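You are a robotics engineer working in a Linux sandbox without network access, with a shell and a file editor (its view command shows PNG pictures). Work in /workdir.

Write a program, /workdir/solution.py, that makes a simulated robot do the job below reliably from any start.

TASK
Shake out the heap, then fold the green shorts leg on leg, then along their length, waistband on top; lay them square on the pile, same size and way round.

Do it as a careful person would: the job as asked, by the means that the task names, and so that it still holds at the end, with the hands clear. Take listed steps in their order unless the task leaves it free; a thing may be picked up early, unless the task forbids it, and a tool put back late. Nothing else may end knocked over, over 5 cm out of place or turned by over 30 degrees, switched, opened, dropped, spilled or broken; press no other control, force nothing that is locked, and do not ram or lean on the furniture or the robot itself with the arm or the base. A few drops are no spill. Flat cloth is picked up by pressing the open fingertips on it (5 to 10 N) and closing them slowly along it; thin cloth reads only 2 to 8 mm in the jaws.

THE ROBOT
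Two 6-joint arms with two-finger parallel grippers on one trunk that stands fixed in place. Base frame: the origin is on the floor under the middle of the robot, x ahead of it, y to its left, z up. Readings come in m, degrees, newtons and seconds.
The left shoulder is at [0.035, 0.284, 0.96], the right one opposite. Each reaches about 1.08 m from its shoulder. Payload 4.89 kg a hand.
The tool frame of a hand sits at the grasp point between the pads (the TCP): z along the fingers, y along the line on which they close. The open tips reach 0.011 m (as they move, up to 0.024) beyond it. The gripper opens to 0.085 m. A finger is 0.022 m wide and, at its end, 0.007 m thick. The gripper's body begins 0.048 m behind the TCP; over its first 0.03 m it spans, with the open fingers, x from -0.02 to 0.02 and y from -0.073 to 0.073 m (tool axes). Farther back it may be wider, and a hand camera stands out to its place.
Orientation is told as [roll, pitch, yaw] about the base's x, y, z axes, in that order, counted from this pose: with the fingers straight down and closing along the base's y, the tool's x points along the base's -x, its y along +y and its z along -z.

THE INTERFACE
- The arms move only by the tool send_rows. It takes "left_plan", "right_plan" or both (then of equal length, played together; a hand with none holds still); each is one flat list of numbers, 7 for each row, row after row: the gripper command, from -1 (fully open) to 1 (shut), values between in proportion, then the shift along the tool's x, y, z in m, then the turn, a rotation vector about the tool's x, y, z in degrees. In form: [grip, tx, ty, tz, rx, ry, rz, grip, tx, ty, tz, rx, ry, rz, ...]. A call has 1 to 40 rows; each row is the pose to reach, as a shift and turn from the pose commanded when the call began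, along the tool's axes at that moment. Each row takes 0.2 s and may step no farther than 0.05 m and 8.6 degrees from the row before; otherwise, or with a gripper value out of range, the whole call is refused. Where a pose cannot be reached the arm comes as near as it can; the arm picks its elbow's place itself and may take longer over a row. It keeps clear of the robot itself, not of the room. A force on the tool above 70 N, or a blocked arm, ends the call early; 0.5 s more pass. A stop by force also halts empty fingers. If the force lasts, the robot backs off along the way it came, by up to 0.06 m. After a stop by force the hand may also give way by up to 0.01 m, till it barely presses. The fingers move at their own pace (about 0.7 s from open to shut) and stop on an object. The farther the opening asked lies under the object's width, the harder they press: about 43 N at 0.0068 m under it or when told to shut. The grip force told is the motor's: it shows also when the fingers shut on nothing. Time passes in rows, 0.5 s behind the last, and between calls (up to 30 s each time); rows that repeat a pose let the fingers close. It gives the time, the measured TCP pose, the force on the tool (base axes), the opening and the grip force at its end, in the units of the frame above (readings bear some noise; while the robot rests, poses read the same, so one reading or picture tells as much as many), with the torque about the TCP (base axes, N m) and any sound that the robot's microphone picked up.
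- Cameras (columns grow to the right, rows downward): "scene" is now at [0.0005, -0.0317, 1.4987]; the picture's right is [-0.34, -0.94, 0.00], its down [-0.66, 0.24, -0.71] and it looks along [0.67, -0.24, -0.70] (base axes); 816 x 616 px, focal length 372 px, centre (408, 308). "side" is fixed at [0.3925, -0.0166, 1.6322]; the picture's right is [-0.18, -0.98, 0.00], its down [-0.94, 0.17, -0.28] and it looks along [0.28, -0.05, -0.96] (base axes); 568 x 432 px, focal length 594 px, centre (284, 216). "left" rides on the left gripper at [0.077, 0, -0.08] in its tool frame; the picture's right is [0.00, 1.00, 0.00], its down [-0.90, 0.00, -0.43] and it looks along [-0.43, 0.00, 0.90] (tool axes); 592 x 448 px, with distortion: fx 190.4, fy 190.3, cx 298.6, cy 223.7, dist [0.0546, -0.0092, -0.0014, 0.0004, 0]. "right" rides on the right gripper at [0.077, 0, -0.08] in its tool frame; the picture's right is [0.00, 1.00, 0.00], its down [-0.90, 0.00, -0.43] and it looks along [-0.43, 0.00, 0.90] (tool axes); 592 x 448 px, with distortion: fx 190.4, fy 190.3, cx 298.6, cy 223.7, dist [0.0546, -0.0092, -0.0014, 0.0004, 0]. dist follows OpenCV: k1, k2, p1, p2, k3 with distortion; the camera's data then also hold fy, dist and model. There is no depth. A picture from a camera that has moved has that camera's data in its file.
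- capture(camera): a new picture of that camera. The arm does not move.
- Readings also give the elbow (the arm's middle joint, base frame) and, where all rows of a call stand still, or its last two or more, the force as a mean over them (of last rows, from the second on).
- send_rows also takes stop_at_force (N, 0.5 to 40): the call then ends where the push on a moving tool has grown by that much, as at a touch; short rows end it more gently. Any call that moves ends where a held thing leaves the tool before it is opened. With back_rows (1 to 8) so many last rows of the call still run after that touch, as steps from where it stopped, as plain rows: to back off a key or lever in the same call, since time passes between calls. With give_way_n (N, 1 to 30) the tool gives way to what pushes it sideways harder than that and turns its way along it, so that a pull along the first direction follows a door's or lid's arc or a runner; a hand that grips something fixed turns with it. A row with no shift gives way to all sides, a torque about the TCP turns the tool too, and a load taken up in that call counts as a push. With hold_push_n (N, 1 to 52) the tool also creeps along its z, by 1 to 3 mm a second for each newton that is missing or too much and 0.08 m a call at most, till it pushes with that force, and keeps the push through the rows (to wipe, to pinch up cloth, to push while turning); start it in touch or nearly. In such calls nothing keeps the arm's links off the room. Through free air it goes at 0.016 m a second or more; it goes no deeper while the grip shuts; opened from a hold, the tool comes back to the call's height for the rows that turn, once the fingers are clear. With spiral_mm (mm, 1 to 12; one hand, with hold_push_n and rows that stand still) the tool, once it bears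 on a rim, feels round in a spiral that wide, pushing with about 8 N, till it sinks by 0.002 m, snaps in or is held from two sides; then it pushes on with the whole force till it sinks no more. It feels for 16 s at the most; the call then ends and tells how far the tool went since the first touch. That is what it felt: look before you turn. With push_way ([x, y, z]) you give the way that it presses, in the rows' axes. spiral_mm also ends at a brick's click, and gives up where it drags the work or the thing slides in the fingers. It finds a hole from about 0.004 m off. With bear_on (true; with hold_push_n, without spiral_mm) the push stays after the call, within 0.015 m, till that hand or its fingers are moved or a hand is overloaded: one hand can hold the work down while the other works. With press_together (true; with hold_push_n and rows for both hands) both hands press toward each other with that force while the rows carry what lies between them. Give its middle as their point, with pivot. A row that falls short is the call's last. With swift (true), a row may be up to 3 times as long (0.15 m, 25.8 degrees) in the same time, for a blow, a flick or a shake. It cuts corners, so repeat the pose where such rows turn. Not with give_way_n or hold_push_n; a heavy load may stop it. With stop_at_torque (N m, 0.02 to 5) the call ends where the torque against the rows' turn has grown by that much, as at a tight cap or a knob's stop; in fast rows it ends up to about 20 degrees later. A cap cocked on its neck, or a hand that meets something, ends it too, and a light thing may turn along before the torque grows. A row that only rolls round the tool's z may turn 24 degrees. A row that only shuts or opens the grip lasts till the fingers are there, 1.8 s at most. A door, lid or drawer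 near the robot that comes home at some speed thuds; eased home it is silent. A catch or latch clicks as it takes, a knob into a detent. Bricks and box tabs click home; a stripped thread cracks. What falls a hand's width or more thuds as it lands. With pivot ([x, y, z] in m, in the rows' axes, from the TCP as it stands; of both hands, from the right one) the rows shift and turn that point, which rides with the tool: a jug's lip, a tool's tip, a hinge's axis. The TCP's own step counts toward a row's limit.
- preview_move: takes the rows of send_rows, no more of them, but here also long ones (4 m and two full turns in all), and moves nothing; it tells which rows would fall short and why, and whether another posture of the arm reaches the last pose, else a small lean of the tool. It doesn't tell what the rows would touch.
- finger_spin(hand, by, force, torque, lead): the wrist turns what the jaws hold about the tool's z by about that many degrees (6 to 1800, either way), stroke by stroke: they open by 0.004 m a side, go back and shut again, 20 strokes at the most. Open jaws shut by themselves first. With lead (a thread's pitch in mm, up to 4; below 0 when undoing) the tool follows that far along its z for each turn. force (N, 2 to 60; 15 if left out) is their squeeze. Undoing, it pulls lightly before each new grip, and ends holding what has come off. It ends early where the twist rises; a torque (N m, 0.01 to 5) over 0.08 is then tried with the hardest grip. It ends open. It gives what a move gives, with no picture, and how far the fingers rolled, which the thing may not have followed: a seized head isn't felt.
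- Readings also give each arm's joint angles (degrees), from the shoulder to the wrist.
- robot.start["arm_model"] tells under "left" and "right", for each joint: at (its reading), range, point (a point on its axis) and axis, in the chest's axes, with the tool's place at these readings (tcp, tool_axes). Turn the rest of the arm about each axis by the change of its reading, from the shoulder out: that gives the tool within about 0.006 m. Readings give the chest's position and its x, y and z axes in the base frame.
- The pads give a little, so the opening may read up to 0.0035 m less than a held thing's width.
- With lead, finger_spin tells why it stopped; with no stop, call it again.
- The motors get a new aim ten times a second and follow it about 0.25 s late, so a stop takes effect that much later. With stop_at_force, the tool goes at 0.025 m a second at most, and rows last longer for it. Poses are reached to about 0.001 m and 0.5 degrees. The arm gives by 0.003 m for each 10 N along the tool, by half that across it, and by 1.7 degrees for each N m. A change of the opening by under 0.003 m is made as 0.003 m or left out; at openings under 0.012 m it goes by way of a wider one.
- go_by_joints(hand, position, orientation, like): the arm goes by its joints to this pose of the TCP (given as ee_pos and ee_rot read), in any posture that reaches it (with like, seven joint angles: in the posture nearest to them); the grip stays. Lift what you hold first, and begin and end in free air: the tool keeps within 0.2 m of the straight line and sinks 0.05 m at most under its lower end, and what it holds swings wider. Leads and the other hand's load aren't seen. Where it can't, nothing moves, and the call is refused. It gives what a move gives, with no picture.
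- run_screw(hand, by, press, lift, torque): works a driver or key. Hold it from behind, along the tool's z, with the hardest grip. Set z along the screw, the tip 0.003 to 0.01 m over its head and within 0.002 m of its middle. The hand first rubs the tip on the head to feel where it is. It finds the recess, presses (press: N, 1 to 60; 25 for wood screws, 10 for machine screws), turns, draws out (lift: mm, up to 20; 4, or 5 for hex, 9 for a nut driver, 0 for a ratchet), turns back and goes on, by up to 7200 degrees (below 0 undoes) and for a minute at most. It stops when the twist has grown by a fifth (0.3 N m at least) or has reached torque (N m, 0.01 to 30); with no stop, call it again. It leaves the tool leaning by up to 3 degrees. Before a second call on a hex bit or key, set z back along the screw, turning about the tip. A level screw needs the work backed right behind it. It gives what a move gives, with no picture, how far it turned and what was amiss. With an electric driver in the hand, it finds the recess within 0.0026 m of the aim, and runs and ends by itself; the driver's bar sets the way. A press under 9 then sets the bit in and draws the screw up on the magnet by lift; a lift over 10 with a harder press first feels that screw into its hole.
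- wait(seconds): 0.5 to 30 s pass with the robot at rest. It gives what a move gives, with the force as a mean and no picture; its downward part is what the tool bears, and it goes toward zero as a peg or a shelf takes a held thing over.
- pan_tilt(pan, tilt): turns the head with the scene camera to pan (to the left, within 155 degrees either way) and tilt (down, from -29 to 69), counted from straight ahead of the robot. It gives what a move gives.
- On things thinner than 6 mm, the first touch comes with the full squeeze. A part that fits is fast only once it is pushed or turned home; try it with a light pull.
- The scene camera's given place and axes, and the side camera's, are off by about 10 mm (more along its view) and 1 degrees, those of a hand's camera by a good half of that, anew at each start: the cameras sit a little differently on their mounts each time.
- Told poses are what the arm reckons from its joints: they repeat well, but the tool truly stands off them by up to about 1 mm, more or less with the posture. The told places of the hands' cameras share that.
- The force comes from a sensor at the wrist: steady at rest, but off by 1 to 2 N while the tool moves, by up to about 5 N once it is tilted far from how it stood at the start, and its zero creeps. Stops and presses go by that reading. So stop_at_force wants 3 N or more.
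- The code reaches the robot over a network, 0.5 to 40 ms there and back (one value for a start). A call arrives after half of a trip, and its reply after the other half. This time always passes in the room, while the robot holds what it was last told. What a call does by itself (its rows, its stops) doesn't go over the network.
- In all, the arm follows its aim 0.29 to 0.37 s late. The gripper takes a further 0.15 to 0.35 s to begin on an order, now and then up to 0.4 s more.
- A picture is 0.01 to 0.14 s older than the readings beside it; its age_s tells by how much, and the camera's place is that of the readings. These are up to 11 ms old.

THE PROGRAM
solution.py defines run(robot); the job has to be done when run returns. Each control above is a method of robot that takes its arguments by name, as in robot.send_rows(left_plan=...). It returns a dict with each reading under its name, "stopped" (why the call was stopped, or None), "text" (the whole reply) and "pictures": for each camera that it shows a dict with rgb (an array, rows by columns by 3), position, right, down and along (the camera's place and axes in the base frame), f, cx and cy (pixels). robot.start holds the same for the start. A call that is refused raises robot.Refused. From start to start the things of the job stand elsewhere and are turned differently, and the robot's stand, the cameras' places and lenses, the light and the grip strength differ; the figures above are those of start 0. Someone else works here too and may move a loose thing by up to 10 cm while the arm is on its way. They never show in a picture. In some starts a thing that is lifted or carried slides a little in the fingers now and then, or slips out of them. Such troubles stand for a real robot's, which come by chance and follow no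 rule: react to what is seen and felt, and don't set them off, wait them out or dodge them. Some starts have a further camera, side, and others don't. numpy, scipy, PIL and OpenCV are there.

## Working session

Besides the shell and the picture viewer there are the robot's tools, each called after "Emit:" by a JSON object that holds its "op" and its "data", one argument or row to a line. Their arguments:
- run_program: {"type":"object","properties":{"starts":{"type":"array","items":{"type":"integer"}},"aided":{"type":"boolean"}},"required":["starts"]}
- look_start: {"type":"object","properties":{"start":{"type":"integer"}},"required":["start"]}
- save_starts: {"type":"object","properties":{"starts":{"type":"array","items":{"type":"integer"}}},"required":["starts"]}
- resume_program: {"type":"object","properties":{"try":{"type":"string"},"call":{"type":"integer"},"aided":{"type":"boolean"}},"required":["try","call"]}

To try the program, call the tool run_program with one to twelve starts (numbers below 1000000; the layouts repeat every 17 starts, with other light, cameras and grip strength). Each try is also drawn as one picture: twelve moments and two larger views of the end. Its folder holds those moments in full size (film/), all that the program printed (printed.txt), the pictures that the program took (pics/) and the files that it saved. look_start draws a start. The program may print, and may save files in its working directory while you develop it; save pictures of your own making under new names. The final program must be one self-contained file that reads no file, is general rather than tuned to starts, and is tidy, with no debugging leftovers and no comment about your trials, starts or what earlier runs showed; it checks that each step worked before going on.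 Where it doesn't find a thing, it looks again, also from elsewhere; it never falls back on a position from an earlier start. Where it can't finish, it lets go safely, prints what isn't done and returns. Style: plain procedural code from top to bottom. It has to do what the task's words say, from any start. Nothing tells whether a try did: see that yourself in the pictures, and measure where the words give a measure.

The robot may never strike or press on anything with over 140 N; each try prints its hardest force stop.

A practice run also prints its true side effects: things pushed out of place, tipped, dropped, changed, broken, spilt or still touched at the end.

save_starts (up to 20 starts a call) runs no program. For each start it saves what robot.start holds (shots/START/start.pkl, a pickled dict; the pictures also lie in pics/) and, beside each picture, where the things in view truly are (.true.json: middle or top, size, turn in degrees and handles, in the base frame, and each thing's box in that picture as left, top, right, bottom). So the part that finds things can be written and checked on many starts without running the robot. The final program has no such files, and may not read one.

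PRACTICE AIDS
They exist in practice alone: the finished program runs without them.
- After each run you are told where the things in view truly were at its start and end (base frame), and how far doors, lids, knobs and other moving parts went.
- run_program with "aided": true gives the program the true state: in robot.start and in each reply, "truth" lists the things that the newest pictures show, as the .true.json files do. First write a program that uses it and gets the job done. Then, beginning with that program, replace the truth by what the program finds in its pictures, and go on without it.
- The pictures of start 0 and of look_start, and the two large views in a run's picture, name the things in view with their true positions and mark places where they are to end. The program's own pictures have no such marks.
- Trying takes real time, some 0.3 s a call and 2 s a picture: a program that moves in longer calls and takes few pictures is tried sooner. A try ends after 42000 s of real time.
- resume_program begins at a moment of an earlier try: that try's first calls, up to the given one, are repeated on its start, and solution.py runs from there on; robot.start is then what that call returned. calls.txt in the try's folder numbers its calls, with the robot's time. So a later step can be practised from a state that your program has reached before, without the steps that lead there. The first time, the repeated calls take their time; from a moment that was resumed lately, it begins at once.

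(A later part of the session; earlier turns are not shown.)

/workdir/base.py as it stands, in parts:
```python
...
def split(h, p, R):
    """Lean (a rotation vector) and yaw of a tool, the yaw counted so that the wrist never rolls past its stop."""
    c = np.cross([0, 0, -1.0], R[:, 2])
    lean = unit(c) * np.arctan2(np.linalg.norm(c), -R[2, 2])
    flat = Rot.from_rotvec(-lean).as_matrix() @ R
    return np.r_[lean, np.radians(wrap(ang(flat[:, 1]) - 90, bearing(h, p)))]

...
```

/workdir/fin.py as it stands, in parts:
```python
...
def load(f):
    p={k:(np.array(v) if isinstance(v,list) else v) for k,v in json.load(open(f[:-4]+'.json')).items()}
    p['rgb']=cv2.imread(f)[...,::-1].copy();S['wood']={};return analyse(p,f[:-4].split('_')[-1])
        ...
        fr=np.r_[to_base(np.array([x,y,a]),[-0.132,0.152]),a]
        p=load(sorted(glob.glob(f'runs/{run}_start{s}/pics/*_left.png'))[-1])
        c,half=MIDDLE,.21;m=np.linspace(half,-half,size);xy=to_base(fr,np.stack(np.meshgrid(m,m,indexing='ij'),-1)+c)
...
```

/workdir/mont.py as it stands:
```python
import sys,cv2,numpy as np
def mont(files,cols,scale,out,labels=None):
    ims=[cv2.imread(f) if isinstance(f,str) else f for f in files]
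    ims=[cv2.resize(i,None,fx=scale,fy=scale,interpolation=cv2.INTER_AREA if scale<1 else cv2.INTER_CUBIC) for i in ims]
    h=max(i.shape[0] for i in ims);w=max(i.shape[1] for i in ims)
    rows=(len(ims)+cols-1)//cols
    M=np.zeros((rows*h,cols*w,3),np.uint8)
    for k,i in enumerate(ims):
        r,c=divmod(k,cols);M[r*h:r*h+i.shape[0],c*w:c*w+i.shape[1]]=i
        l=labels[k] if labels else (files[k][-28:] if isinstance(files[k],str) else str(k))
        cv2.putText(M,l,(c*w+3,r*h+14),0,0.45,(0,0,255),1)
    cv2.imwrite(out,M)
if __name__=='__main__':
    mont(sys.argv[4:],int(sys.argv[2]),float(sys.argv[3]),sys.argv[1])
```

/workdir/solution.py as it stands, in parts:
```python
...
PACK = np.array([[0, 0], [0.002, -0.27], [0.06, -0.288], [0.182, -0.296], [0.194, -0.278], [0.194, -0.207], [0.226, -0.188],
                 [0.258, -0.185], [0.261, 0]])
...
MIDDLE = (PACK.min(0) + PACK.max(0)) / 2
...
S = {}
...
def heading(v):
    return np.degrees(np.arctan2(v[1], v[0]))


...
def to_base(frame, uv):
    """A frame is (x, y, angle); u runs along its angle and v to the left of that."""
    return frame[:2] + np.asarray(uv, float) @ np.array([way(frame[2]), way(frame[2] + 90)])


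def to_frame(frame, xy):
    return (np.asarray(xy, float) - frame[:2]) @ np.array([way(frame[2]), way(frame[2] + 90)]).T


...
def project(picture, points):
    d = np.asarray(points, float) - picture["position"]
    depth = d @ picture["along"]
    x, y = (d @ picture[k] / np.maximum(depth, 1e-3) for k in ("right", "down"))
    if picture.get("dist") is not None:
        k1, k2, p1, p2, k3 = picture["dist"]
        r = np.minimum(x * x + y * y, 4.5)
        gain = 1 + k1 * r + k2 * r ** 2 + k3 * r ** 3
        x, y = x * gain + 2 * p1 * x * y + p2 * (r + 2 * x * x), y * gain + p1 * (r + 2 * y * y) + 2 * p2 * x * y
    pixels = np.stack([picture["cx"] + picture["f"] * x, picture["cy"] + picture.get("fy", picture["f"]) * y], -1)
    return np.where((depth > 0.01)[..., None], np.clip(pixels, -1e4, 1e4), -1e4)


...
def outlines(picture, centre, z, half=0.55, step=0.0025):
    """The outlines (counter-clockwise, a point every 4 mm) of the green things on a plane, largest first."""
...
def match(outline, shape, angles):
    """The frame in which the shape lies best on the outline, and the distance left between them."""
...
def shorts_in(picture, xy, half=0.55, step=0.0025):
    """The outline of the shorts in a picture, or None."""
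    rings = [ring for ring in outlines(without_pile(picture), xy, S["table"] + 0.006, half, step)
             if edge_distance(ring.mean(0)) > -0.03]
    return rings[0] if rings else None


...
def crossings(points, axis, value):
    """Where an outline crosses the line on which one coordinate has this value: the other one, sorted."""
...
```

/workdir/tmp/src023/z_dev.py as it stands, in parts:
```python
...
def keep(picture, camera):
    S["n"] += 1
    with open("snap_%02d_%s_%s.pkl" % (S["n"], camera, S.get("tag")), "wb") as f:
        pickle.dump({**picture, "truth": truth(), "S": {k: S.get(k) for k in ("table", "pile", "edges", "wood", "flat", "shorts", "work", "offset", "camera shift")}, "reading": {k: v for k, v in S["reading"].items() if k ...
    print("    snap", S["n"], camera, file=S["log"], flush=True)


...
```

View /workdir/tmp/a.png

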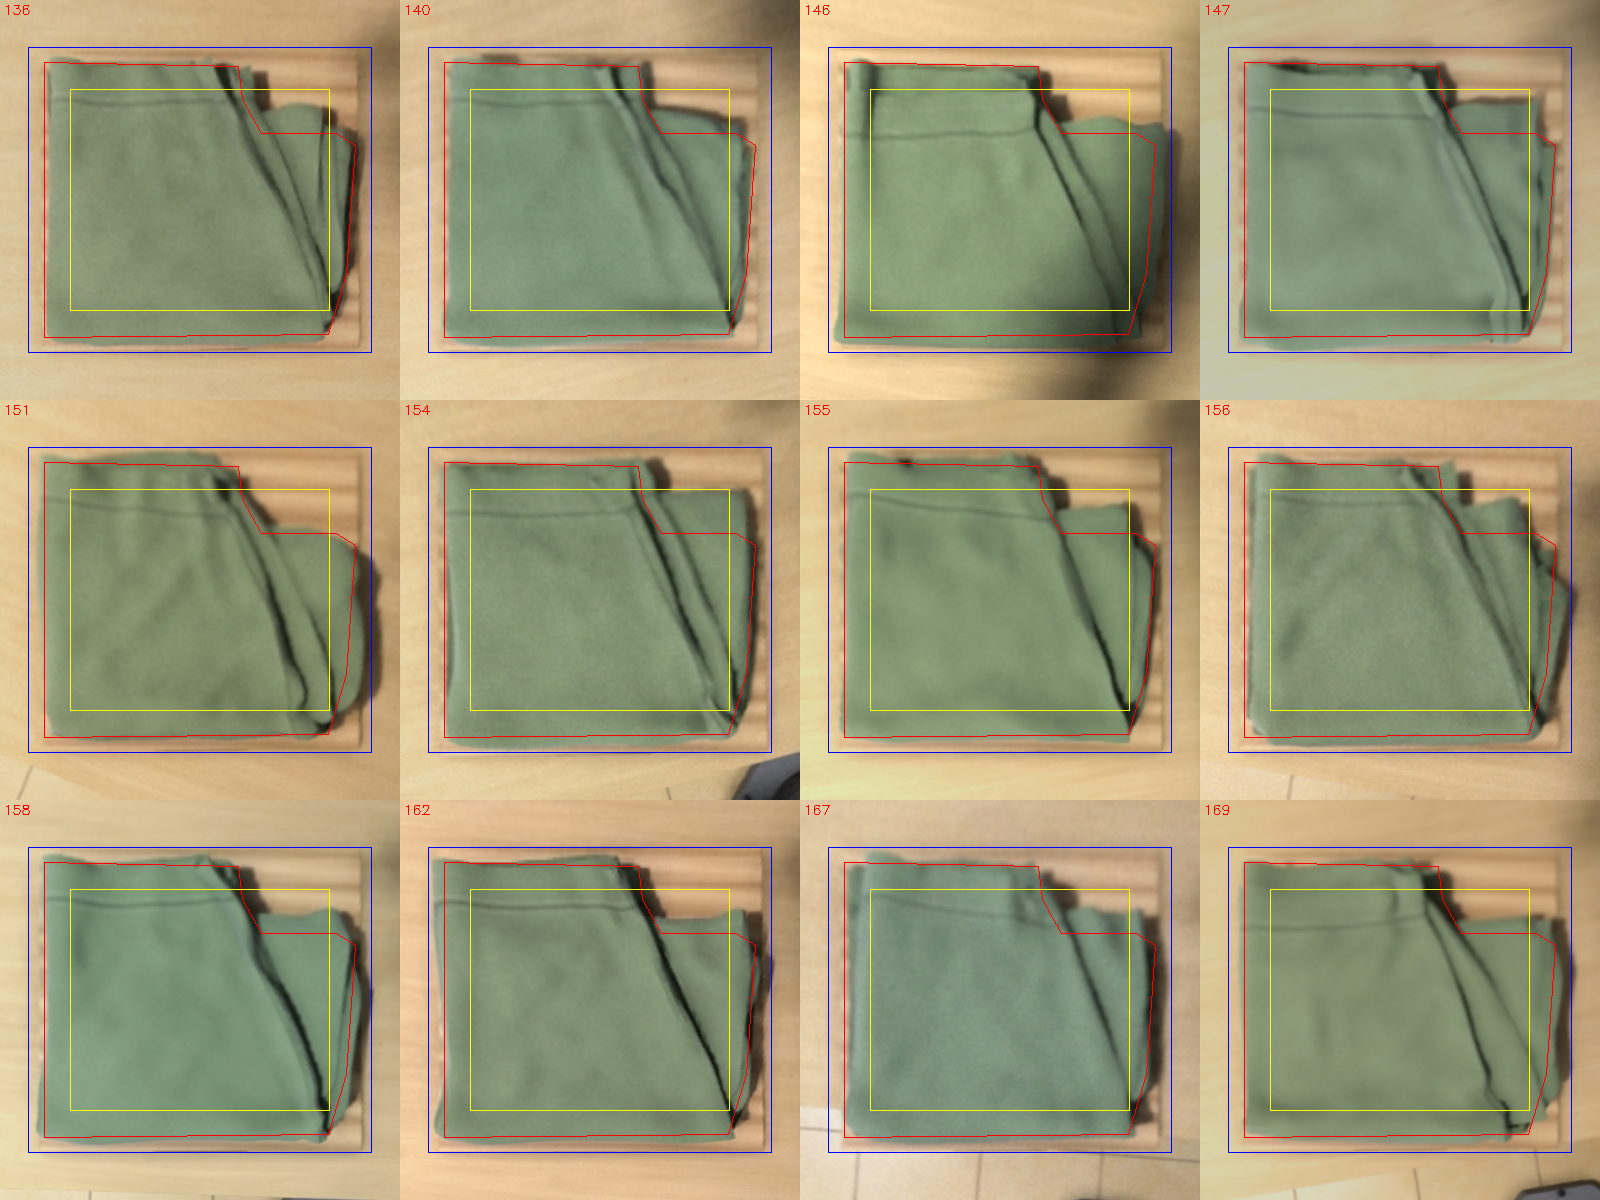

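```bash
cd /workdir; cat > fin3.py <<'E'
import glob,json,cv2,numpy as np
from solution import *
from fin import load
from mont import mont
ims=[];lab=[]
for d in sorted(glob.glob('runs/02[34]_start*')):
    fs=sorted(glob.glob(d+'/pics/*_left.png'))[1:];J=[json.load(open(f[:-4]+'.json')) for f in fs]
    num=[int(f.split('/')[-1][:3]) for f in fs]
    k=[k for k in range(2,len(fs)) if np.linalg.norm(np.subtract(J[k]['position'],J[k-2]['position']))<.06 and 10<=num[k]-num[k-1]<=24 and num[k-1]-num[k-2]<=3 and abs(J[k]['position'][2]-1.19)<.03][-1]
    a,b=load(fs[k-2]),load(fs[k]);c0=b['position'][:2]
    ra=min([r for r in outlines(a,c0,.78)],key=lambda r:np.linalg.norm(r.mean(0)-c0))
    fr,err=match(ra,PACK,range(-40,41,20));mid=to_base(fr,MIDDLE)
    r=to_frame(fr,min(outlines(b,mid,.79),key=lambda r:np.linalg.norm(r.mean(0)-mid)));ra=to_frame(fr,ra)
    hem=lambda q:q[(q[:,1]<-.225)&(q[:,1]>-.265),0].max()
    print(d[5:],'hem beyond pile hem %3.0f mm'%(1000*(hem(r)-hem(ra))),'|',open(d+'/printed.txt').read().strip().replace('\n',' / '))
    if '024' in d:
        last=sorted(glob.glob(d+'/film/*'))
        im=cv2.imread(d+'/film.png')[600:1000,55:585];ims.append(cv2.resize(im,(440,332)));lab.append(d[-3:])
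mont(ims,4,1,'tmp/b.png',lab)
E
python3 fin3.py
```

```text
023_start137 hem beyond pile hem  19 mm | Starting over: the shorts do not lie flat
023_start138 hem beyond pile hem  32 mm | 
023_start139 hem beyond pile hem  34 mm | Starting over: the shorts stick out over the pile
023_start141 hem beyond pile hem  12 mm | Taking hold anew: the right hand has no cloth / Starting over: the shorts do not lie flat / Starting over: the waistband does not show
023_start142 hem beyond pile hem  33 mm | 
023_start143 hem beyond pile hem  11 mm | 
023_start144 hem beyond pile hem  20 mm | 
023_start145 hem beyond pile hem  17 mm | Starting over: the shorts stick out over the pile
023_start148 hem beyond pile hem  15 mm | 
023_start149 hem beyond pile hem  15 mm | 
023_start150 hem beyond pile hem  17 mm | 
023_start152 hem beyond pile hem  31 mm | 
024_start136 hem beyond pile hem  28 mm | 
024_start140 hem beyond pile hem  20 mm | Taking hold anew: the right hand has no cloth
024_start146 hem beyond pile hem  15 mm | 
024_start147 hem beyond pile hem  26 mm | Taking hold anew: the right hand has no cloth
024_start151 hem beyond pile hem   5 mm | Starting over: the shorts do not lie as expected
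024_start154 hem beyond pile hem  38 mm | 
024_start155 hem beyond pile hem  24 mm | 
024_start156 hem beyond pile hem  34 mm | Taking hold anew: the right hand has no cloth / Starting over: the shorts do not lie flat
024_start158 hem beyond pile hem  19 mm | 
024_start162 hem beyond pile hem  14 mm | 
024_start167 hem beyond pile hem  27 mm | Taking hold anew: the right hand has no cloth
024_start169 hem beyond pile hem  17 mm | Starting over: the shorts do not lie flat
```

View /workdir/tmp/b.png

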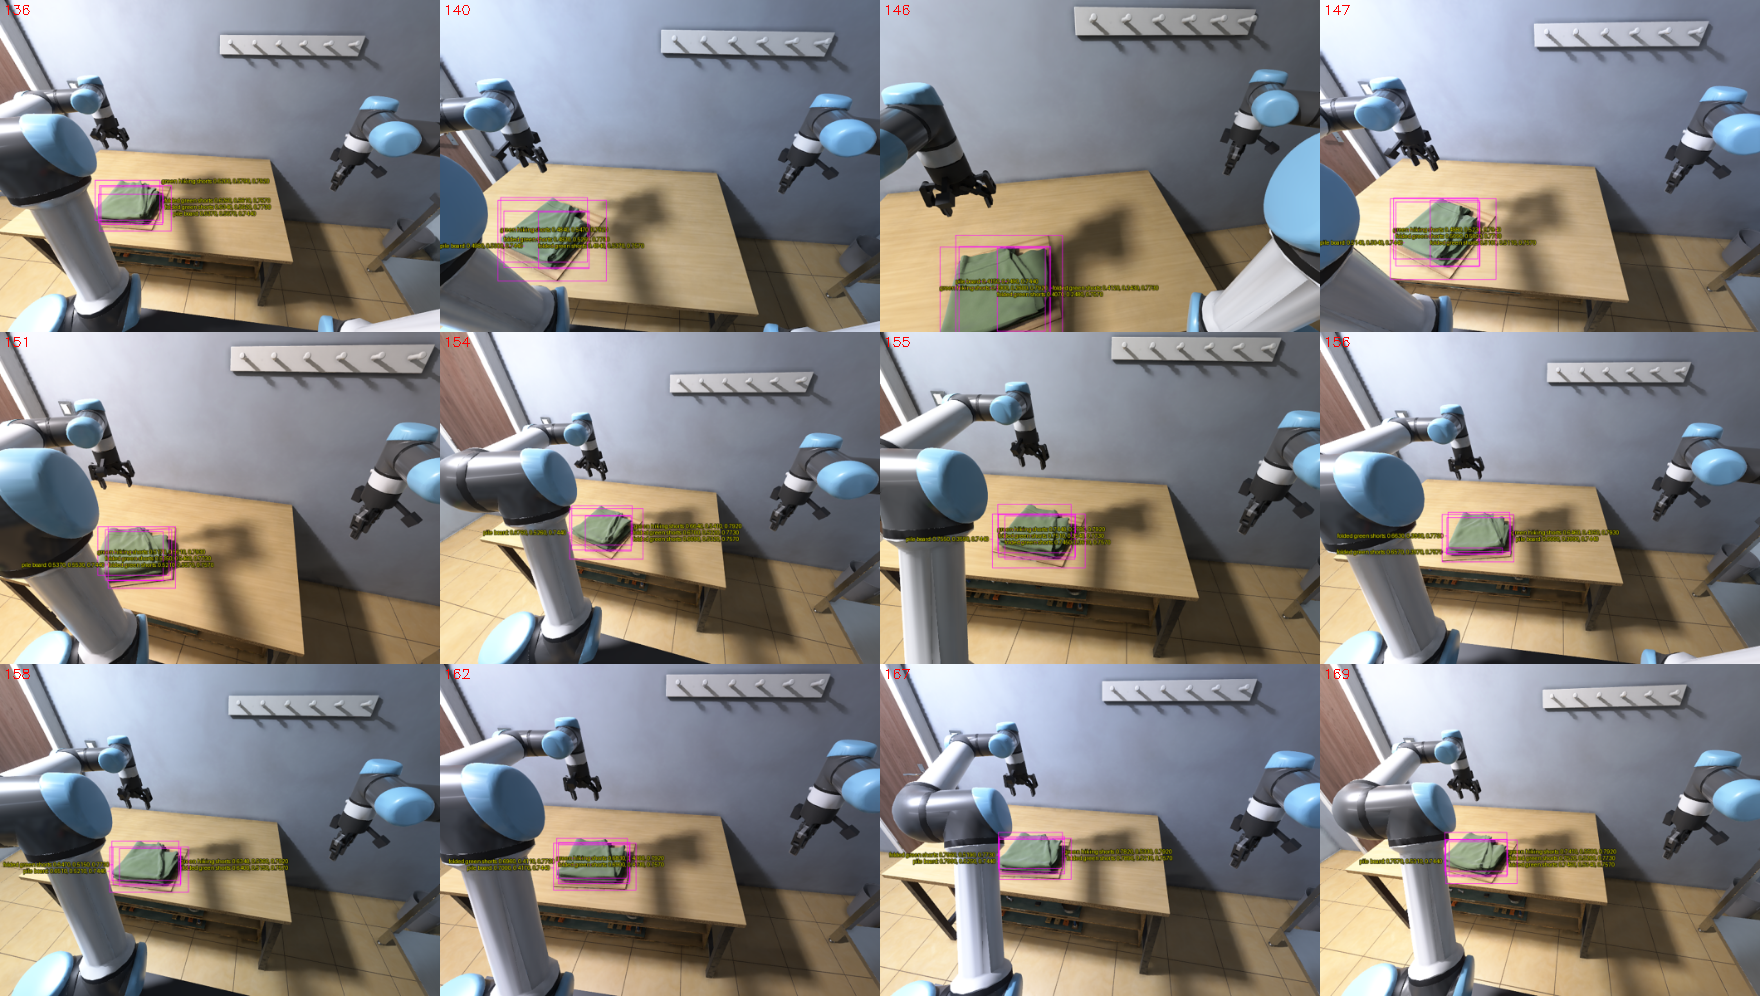

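View /workdir/runs/024_start151/film.png

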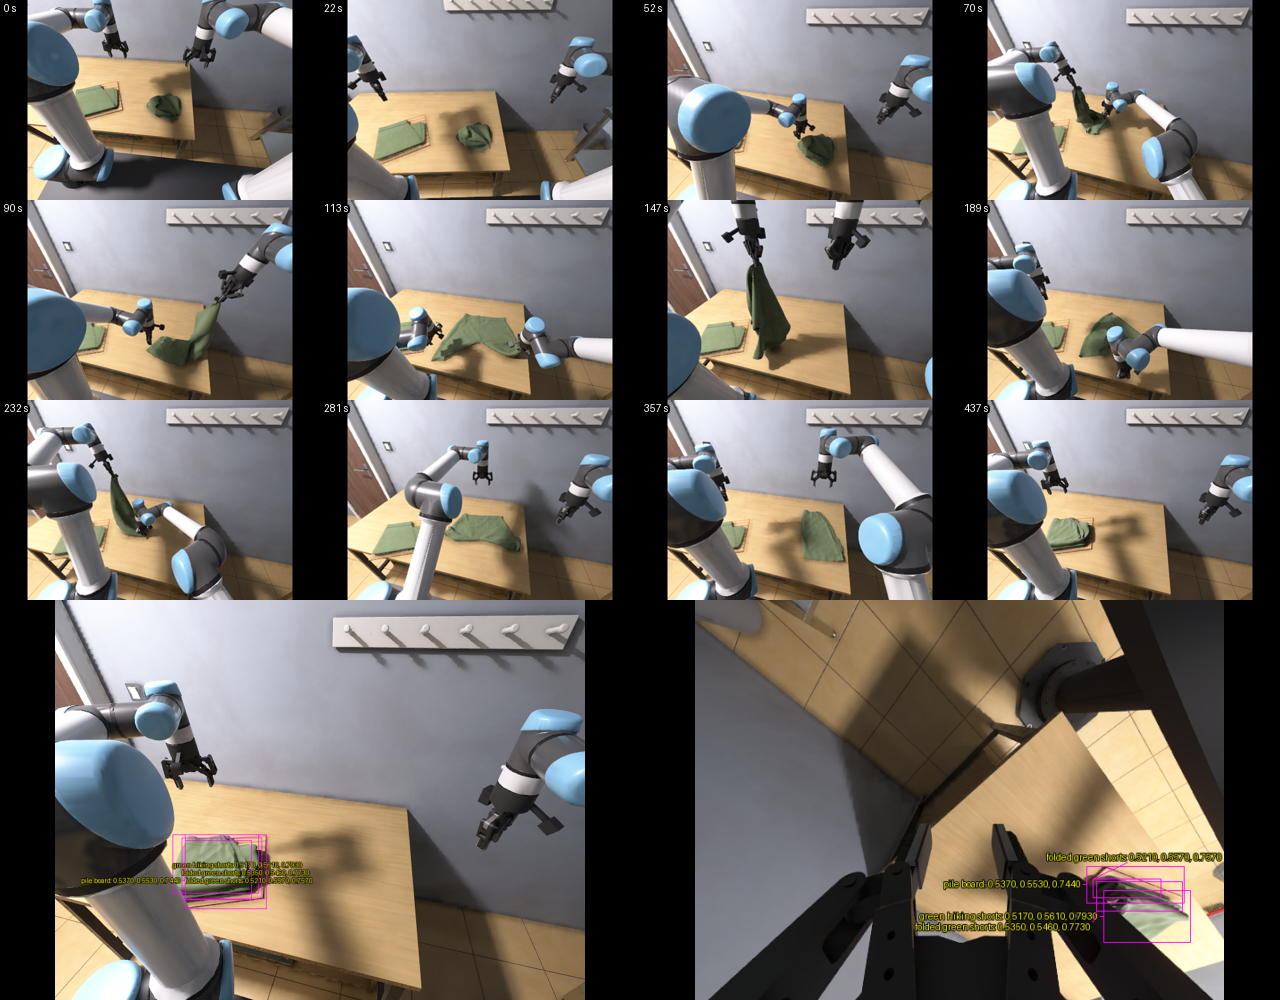

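```bash
cd /workdir; cat fin.py | head -30; cat > fin4.py <<'E'
import glob,json,cv2,numpy as np,pickle
import solution as s
from solution import *
from fin import load
from mont import mont
T=.739;rows=[];keep={}
for d in sorted(glob.glob('runs/02[34]_start*')):
    fs=sorted(glob.glob(d+'/pics/*_left.png'))[1:];J=[json.load(open(f[:-4]+'.json')) for f in fs]
    num=[int(f.split('/')[-1][:3]) for f in fs]
    k=[k for k in range(2,len(fs)) if np.linalg.norm(np.subtract(J[k]['position'],J[k-2]['position']))<.06 and 10<=num[k]-num[k-1]<=24 and num[k-1]-num[k-2]<=3 and abs(J[k]['position'][2]-1.19)<.03][-1]
    a,h,b=load(fs[k-2]),load(fs[k-1]),load(fs[k]);c0=b['position'][:2]
    ra=min([r for r in outlines(a,c0,.78)],key=lambda r:np.linalg.norm(r.mean(0)-c0))
    fr,err=match(ra,PACK,range(-40,41,20));mid=to_base(fr,MIDDLE)
    r=to_frame(fr,min(outlines(b,mid,.79),key=lambda r:np.linalg.norm(r.mean(0)-mid)));ra=to_frame(fr,ra)
    hem=lambda q:q[(q[:,1]<-.225)&(q[:,1]>-.265),0].max()
    S.update(pile=fr,table=T,edges=[])
    c=h['position'][:2];ring=shorts_in(h,c)
    frame=np.r_[c,heading(np.array(h['right']))+90]
    uv=to_frame(frame,ring);top=uv[:,0].max()
    far,near=(crossings(uv,0,top-u)[-1] for u in (0.07,0.25))
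    frame=np.r_[to_base(frame,[top-0.07,far]),frame[2]+heading([0.18,far-near])]
    uv=to_frame(frame,ring)
    frame[:2]=to_base(frame,[np.mean([crossings(uv,1,v)[-1] for v in (-0.04,-0.09,-0.14)]),0])
    uv=to_frame(frame,ring)
    L=[-crossings(uv,1,v)[0] for v in (-.08,-.16,-.235)]
    F=[crossings(r,1,v)[0] for v in (-.03,-.13,-.23)];W=[crossings(r,1,v)[-1] for v in (-.03,-.09,-.15)]
    row=np.r_[L,uv[:,1].min(),F,W,hem(r)-hem(ra)]*1000;rows.append(row);keep[d[-3:]]=(uv,r,ra)
    print(d[-3:],'L %3.0f %3.0f %3.0f  wide %4.0f | F %3.0f %3.0f %3.0f | W %3.0f %3.0f %3.0f | hem %3.0f'%tuple(row))
rows=np.array(rows);np.set_printoptions(precision=2,suppress=True,linewidth=150)
print(rows.mean(0));print(rows.std(0));print(np.corrcoef(rows.T)[-1])
pickle.dump((rows,keep),open('tmp/hem.pkl','wb'))
E
python3 fin4.py
```

```text
import sys,glob,json,importlib,cv2,numpy as np
import solution as so
from solution import *
from mont import mont
# fin.py run px [starts] : the last left picture of each try, from above in the true frame of the pile
def load(f):
    p={k:(np.array(v) if isinstance(v,list) else v) for k,v in json.load(open(f[:-4]+'.json')).items()}
    p['rgb']=cv2.imread(f)[...,::-1].copy();S['wood']={};return analyse(p,f[:-4].split('_')[-1])
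if __name__=='__main__':
    run,size=sys.argv[1],int(sys.argv[2]);E=importlib.import_module('ends'+run).ENDS;ims=[];lab=[]
    for s in (map(int,sys.argv[3].split(',')) if len(sys.argv)>3 else E):
        P,(x,y,yaw)=E[s];P=np.array(P);a=yaw+90-1.5
        fr=np.r_[to_base(np.array([x,y,a]),[-0.132,0.152]),a]
        p=load(sorted(glob.glob(f'runs/{run}_start{s}/pics/*_left.png'))[-1])
        c,half=MIDDLE,.21;m=np.linspace(half,-half,size);xy=to_base(fr,np.stack(np.meshgrid(m,m,indexing='ij'),-1)+c)
        im=sample(p,'rgb',xy,.795)[...,::-1].astype(np.float32);g=np.median(im[sample(p,'green',xy,.795)>.5]);im=np.clip(im*120/g,0,255).astype(np.uint8).copy()
        px=lambda uv:((half-(np.array(uv)-c))/(2*half)*(size-1))[...,::-1].round().astype(np.int32)
        cv2.polylines(im,[px(PACK)],True,(0,0,255),1)
        uv=to_frame(fr,P[:,:2])
        for q,col in zip(uv,[(255,0,0)]*2+[(0,255,255)]*2+[(255,0,255)]): cv2.circle(im,tuple(px(q).tolist()),3,col,-1)
        ring=min(outlines(p,to_base(fr,c),.795),key=lambda r:np.linalg.norm(r.mean(0)-to_base(fr,c)));r=to_frame(fr,ring)
        print(s,'u %4.0f %4.0f v %4.0f %4.0f size %3.0f x %3.0f |'%tuple(1000*np.r_[r[:,0].min(),r[:,0].max(),r[:,1].max(),r[:,1].min(),np.ptp(r,axis=0)]),' '.join('%s(%4.0f %4.0f %2.0f)'%(n,*1000*q,1000*(z-.781)) for n,q,z in zip('HHWWN',uv,P[:,2])))
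        ims.append(im);lab.append(str(s))
    mont(ims,4 if size<450 else 3,1,'tmp/a.png',lab)
137 L 479 502 344  wide -269 | F  -2   1  -0 | W 265 263 265 | hem  19
138 L 482 493 406  wide -264 | F  -1   1   2 | W 273 271 274 | hem  32
139 L 486 505 505  wide -270 | F  -6  -6  -1 | W 260 261 258 | hem  34
141 L 466 483 391  wide -259 | F   1   3   0 | W 261 257 253 | hem  12
142 L 494 533 349  wide -268 | F  -0  -3  -1 | W 271 262 263 | hem  33
143 L 472 491 382  wide -275 | F  -3  -1   1 | W 260 268 271 | hem  11
144 L 488 504 366  wide -272 | F  -8  -3  -2 | W 262 261 263 | hem  20
145 L 477 498 338  wide -269 | F  -7  -4  -2 | W 262 261 263 | hem  17
148 L 480 502 336  wide -278 | F  -0  -1  -1 | W 269 258 267 | hem  15
149 L 486 489 409  wide -280 | F  -5  -1   1 | W 262 259 259 | hem  15
150 L 467 483 415  wide -273 | F  -7 -14 -10 | W 267 264 262 | hem  17
152 L 472 492 353  wide -267 | F  -2  -0   3 | W 263 266 268 | hem  31
136 L 481 495 366  wide -267 | F  -4  -4  -3 | W 265 264 265 | hem  28
140 L 482 496 348  wide -260 | F  -6  -5  -1 | W 267 262 261 | hem  20
146 L 485 502 459  wide -274 | F  -5  -9  -9 | W 261 261 260 | hem  15
147 L 485 500 363  wide -265 | F -12  -7  -2 | W 263 262 260 | hem  26
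151 L 473 488 434  wide -271 | F  -0   1   3 | W 265 273 271 | hem   5
154 L 499 507 401  wide -266 | F  -9  -6  -3 | W 261 262 265 | hem  38
155 L 478 505 357  wide -278 | F  -2  -1  -2 | W 271 268 270 | hem  24
156 L 493 510 363  wide -269 | F  -5  -6  -3 | W 270 262 264 | hem  34
158 L 494 513 377  wide -285 | F  -6  -2  -2 | W 267 265 271 | hem  19
162 L 483 494 406  wide -271 | F  -6  -1  -4 | W 263 266 270 | hem  14
167 L 477 511 303  wide -266 | F  -2  -3   1 | W 273 263 261 | hem  27
169 L 470 483 401  wide -278 | F  -0  -4   0 | W 260 265 265 | hem  17
[ 481.26  499.14  382.21 -270.57   -4.03   -3.06   -1.45  265.02  263.5   264.51   21.81]
[ 8.57 11.17 42.92  6.13  3.2   3.58  3.    4.19  3.72  4.87  8.51]
[ 0.53  0.54 -0.1   0.34 -0.21 -0.22  0.01  0.34 -0.07 -0.05  1.  ]
```

```bash
cd /workdir; python3 - <<'E'
import pickle,numpy as np,cv2
from mont import mont
rows,keep=pickle.load(open('tmp/hem.pkl','rb'));ims=[];lab=[]
for (s,(uv,r,ra)),row in zip(keep.items(),rows):
    im=np.full((300,220,3),255,np.uint8)
    px=lambda q:np.c_[20-q[:,1]*500,20-q[:,0]*500].astype(np.int32)
    cv2.polylines(im,[px(uv)],True,(0,120,0),1)
    cv2.polylines(im,[px(np.array([[0,0],[0,-.296],[-.475,-.296],[-.475,0]]))],True,(0,0,255),1)
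    ims.append(im);lab.append(s+' %.0f'%row[-1])
mont(ims,8,1,'tmp/a.png',lab)
E
```

```text
(no output)
```

View /workdir/tmp/a.png

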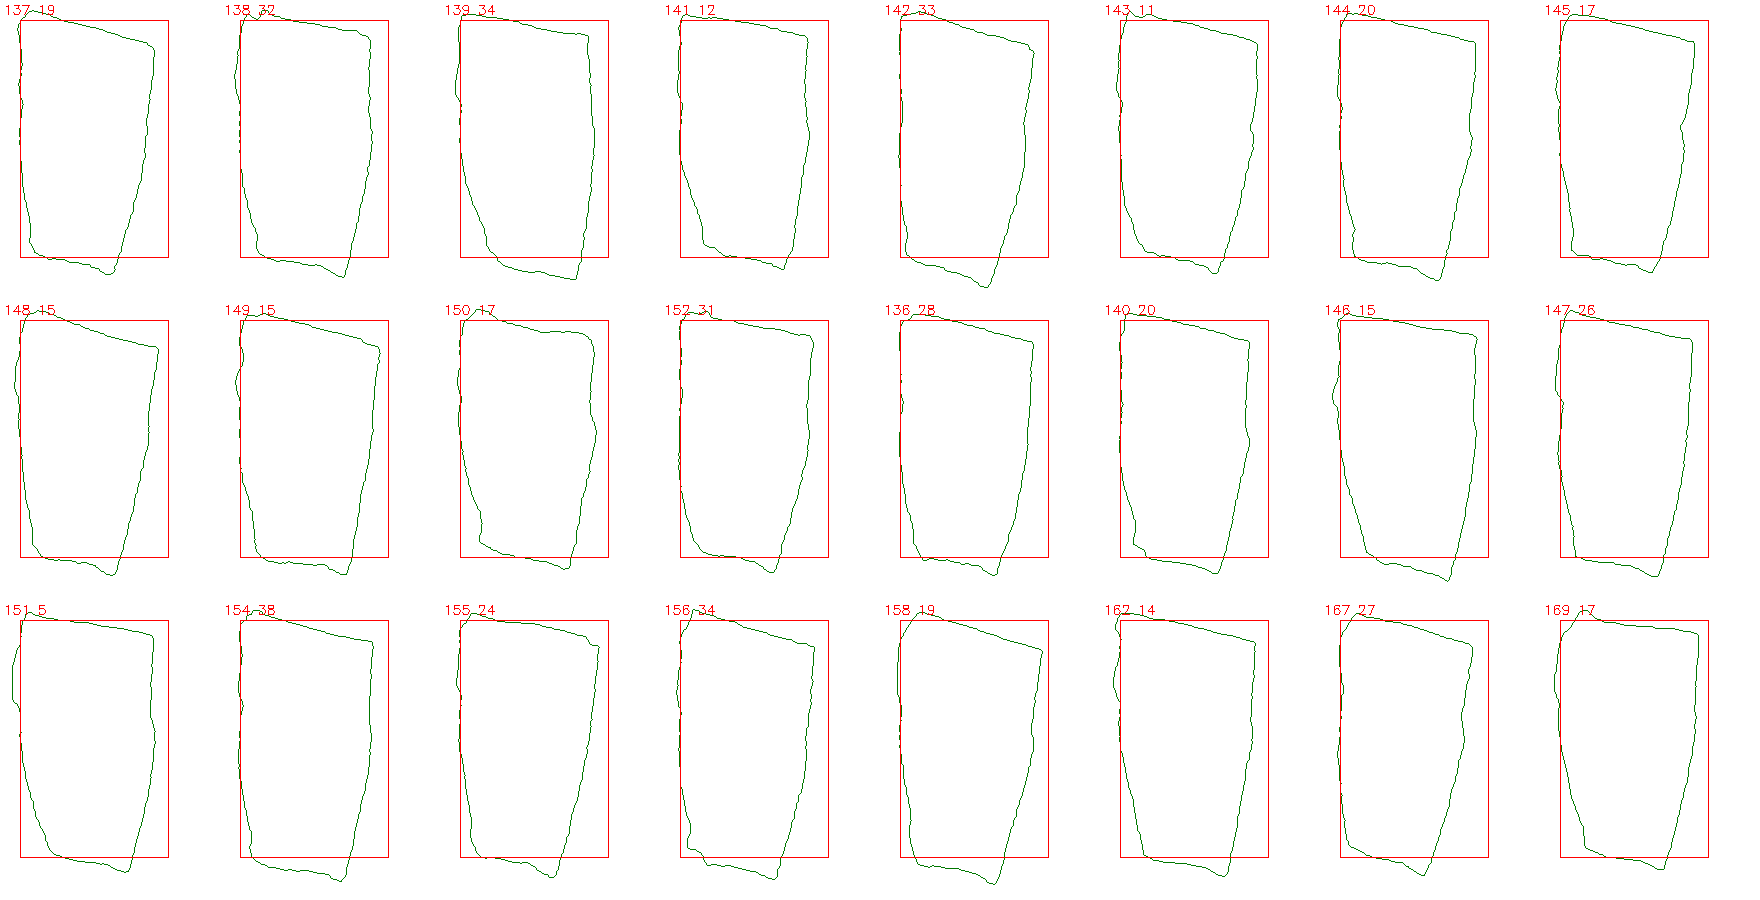

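```bash
cd /workdir; sed -i "s/heading(np.array(h\['right'\]))+90/wrap(heading(np.array(h['right']))+90,0,180)/" fin4.py; python3 fin4.py; python3 - <<'E'
import pickle,numpy as np,cv2
from mont import mont
rows,keep=pickle.load(open('tmp/hem.pkl','rb'));ims=[];lab=[]
for (s,(uv,r,ra)),row in zip(keep.items(),rows):
    im=np.full((300,220,3),255,np.uint8)
    px=lambda q:np.c_[20-q[:,1]*500,30-q[:,0]*500].astype(np.int32)
    cv2.polylines(im,[px(uv)],True,(0,120,0),1)
    cv2.polylines(im,[px(np.array([[0,0],[0,-.296],[-.475,-.296],[-.475,0]]))],True,(0,0,255),1)
    ims.append(im);lab.append(s+' %.0f'%row[-1])
mont(ims,8,1,'tmp/a.png',lab)
E
```

```text
137 L 463 466 467  wide -310 | F  -2   1  -0 | W 265 263 265 | hem  19
138 L 480 477 476  wide -304 | F  -1   1   2 | W 273 271 274 | hem  32
139 L 482 489 495  wide -299 | F  -6  -6  -1 | W 260 261 258 | hem  34
141 L 461 467 464  wide -290 | F   1   3   0 | W 261 257 253 | hem  12
142 L 480 478 484  wide -317 | F  -0  -3  -1 | W 271 262 263 | hem  33
143 L 461 461 458  wide -311 | F  -3  -1   1 | W 260 268 271 | hem  11
144 L 475 476 478  wide -305 | F  -8  -3  -2 | W 262 261 263 | hem  20
145 L 467 469 472  wide -288 | F  -7  -4  -2 | W 262 261 263 | hem  17
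148 L 457 461 470  wide -300 | F  -0  -1  -1 | W 269 258 267 | hem  15
149 L 467 475 479  wide -294 | F  -5  -1   1 | W 262 259 259 | hem  15
150 L 463 451 455  wide -307 | F  -7 -14 -10 | W 267 264 262 | hem  17
152 L 465 460 455  wide -313 | F  -2  -0   3 | W 263 266 268 | hem  31
136 L 465 468 471  wide -303 | F  -4  -4  -3 | W 265 264 265 | hem  28
140 L 465 470 472  wide -298 | F  -6  -5  -1 | W 267 262 261 | hem  20
146 L 482 480 482  wide -315 | F  -5  -9  -9 | W 261 261 260 | hem  15
147 L 471 475 478  wide -290 | F -12  -7  -2 | W 263 262 260 | hem  26
151 L 472 471 466  wide -308 | F  -0   1   3 | W 265 273 271 | hem   5
154 L 475 478 484  wide -309 | F  -9  -6  -3 | W 261 262 265 | hem  38
155 L 475 475 463  wide -305 | F  -2  -1  -2 | W 271 268 270 | hem  24
156 L 471 473 478  wide -302 | F  -5  -6  -3 | W 270 262 264 | hem  34
158 L 473 474 476  wide -319 | F  -6  -2  -2 | W 267 265 271 | hem  19
162 L 468 475 475  wide -306 | F  -6  -1  -4 | W 263 266 270 | hem  14
167 L 461 465 462  wide -294 | F  -2  -3   1 | W 273 263 261 | hem  27
169 L 471 461 458  wide -304 | F  -0  -4   0 | W 260 265 265 | hem  17
[ 469.59  470.66  471.55 -303.79   -4.03   -3.06   -1.45  265.02  263.5   264.51   21.81]
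[6.98 8.12 9.99 8.44 3.2  3.58 3.   4.19 3.72 4.87 8.51]
[ 0.41  0.38  0.42 -0.06 -0.21 -0.22  0.01  0.34 -0.07 -0.05  1.  ]
```

View /workdir/tmp/a.png

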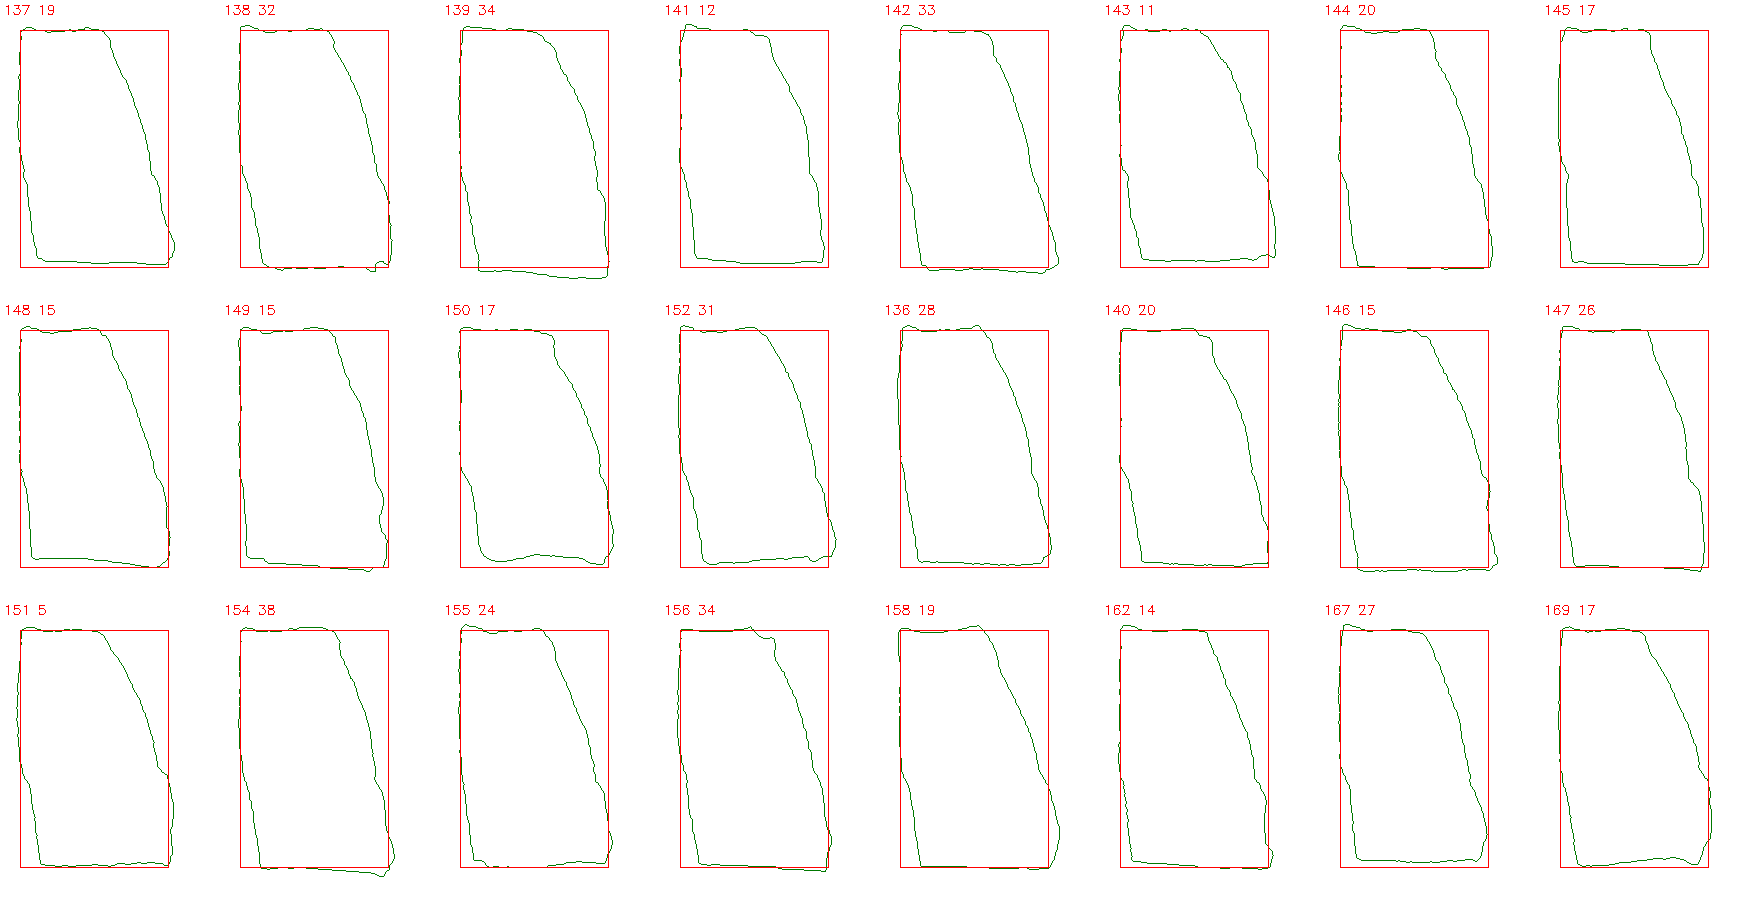

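```bash
cd /workdir; ls runs/024_start146/film; python3 - <<'E'
import cv2,glob,numpy as np
from mont import mont
ims=[];lab=[]
for s,(x,y) in {'146':(150,540),'158':(275,370),'140':(200,425),'162':(285,365),'155':(285,375),'154':(300,365)}.items():
    f=sorted(glob.glob(f'runs/024_start{s}/film/*'))[-1];im=cv2.imread(f);print(f,im.shape)
    k=im.shape[1]/816;x,y=int(x*k),int(y*k);h=int(95*k)
    im=cv2.copyMakeBorder(im,h,h,h,h,cv2.BORDER_CONSTANT)[y:y+2*h,x:x+2*h]
    ims.append(cv2.resize(im,(520,520),interpolation=cv2.INTER_CUBIC));lab.append(s)
mont(ims,3,1,'tmp/b.png',lab)
E
```

```text
00_0s.png
01_23s.png
02_65s.png
03_86s.png
04_115s.png
05_138s.png
06_177s.png
07_220s.png
08_257s.png
09_312s.png
10_436s.png
11_489s.png
runs/024_start146/film/11_489s.png (400, 640, 3)
runs/024_start158/film/11_319s.png (400, 640, 3)
runs/024_start140/film/11_464s.png (400, 640, 3)
runs/024_start162/film/11_377s.png (400, 640, 3)
runs/024_start155/film/11_311s.png (400, 640, 3)
runs/024_start154/film/11_284s.png (400, 640, 3)
```

View /workdir/tmp/b.png

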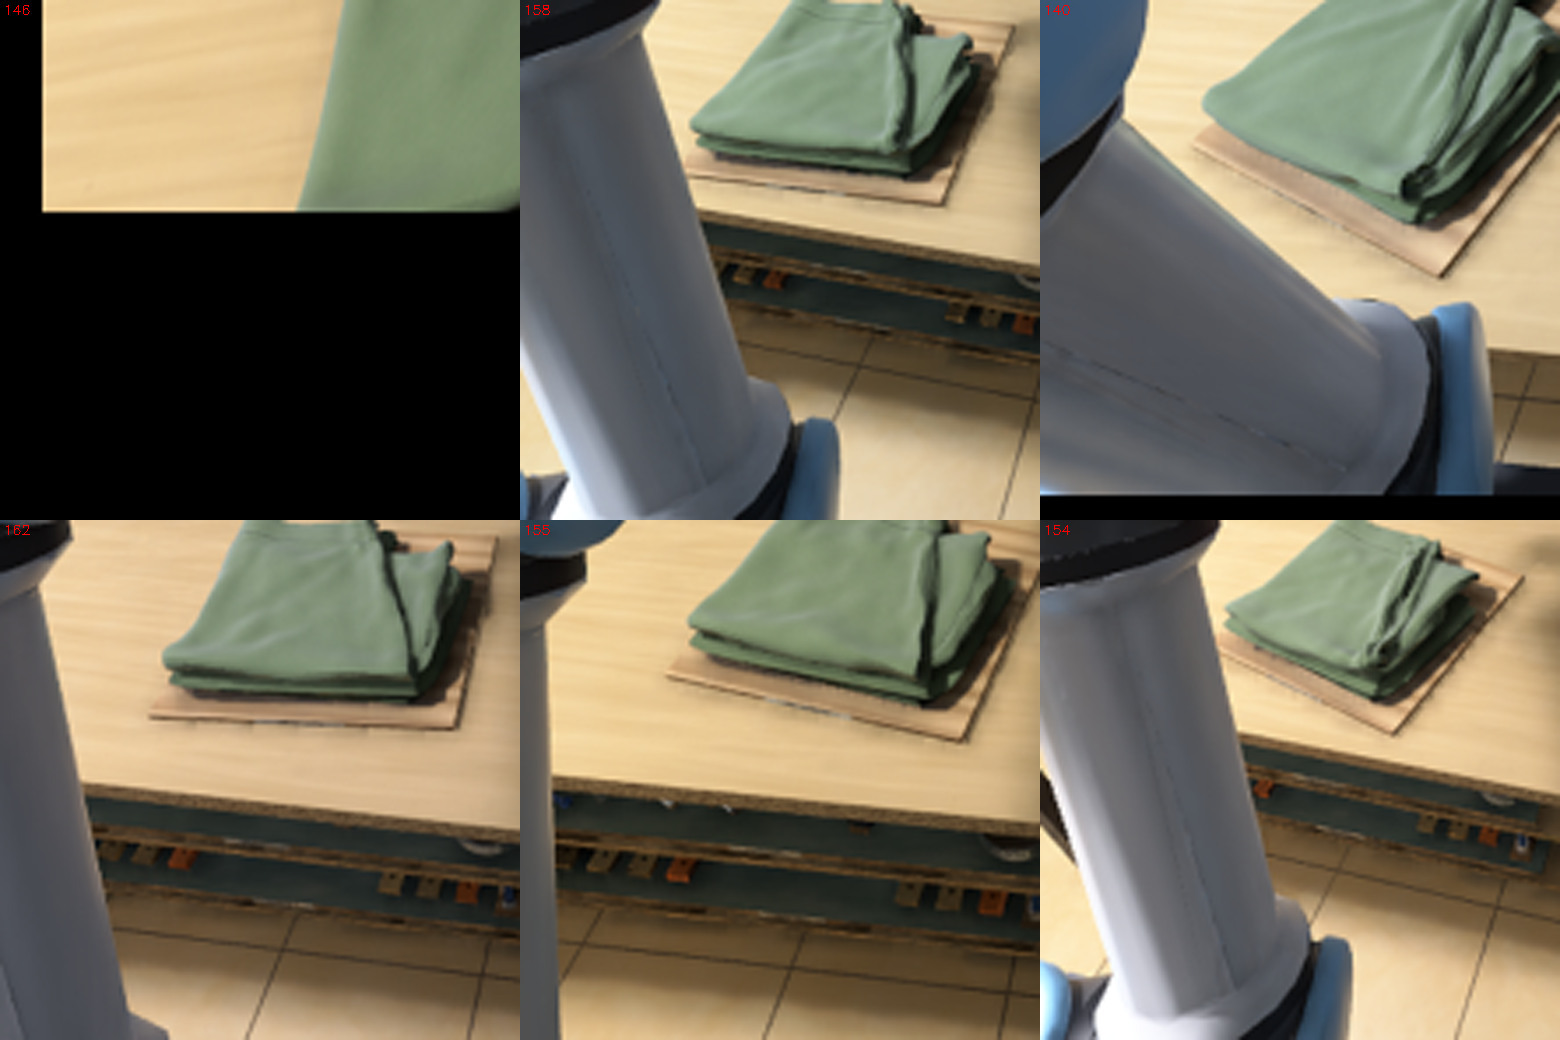

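```bash
cd /workdir; for d in runs/02[34]_start*; do cmp -s solution.py $d/solution.py || echo differs $d; done; python3 -m py_compile solution.py && echo ok; grep -nE "open\(|truth|imread|imwrite|pickle|import os" solution.py
```

```text
ok
```

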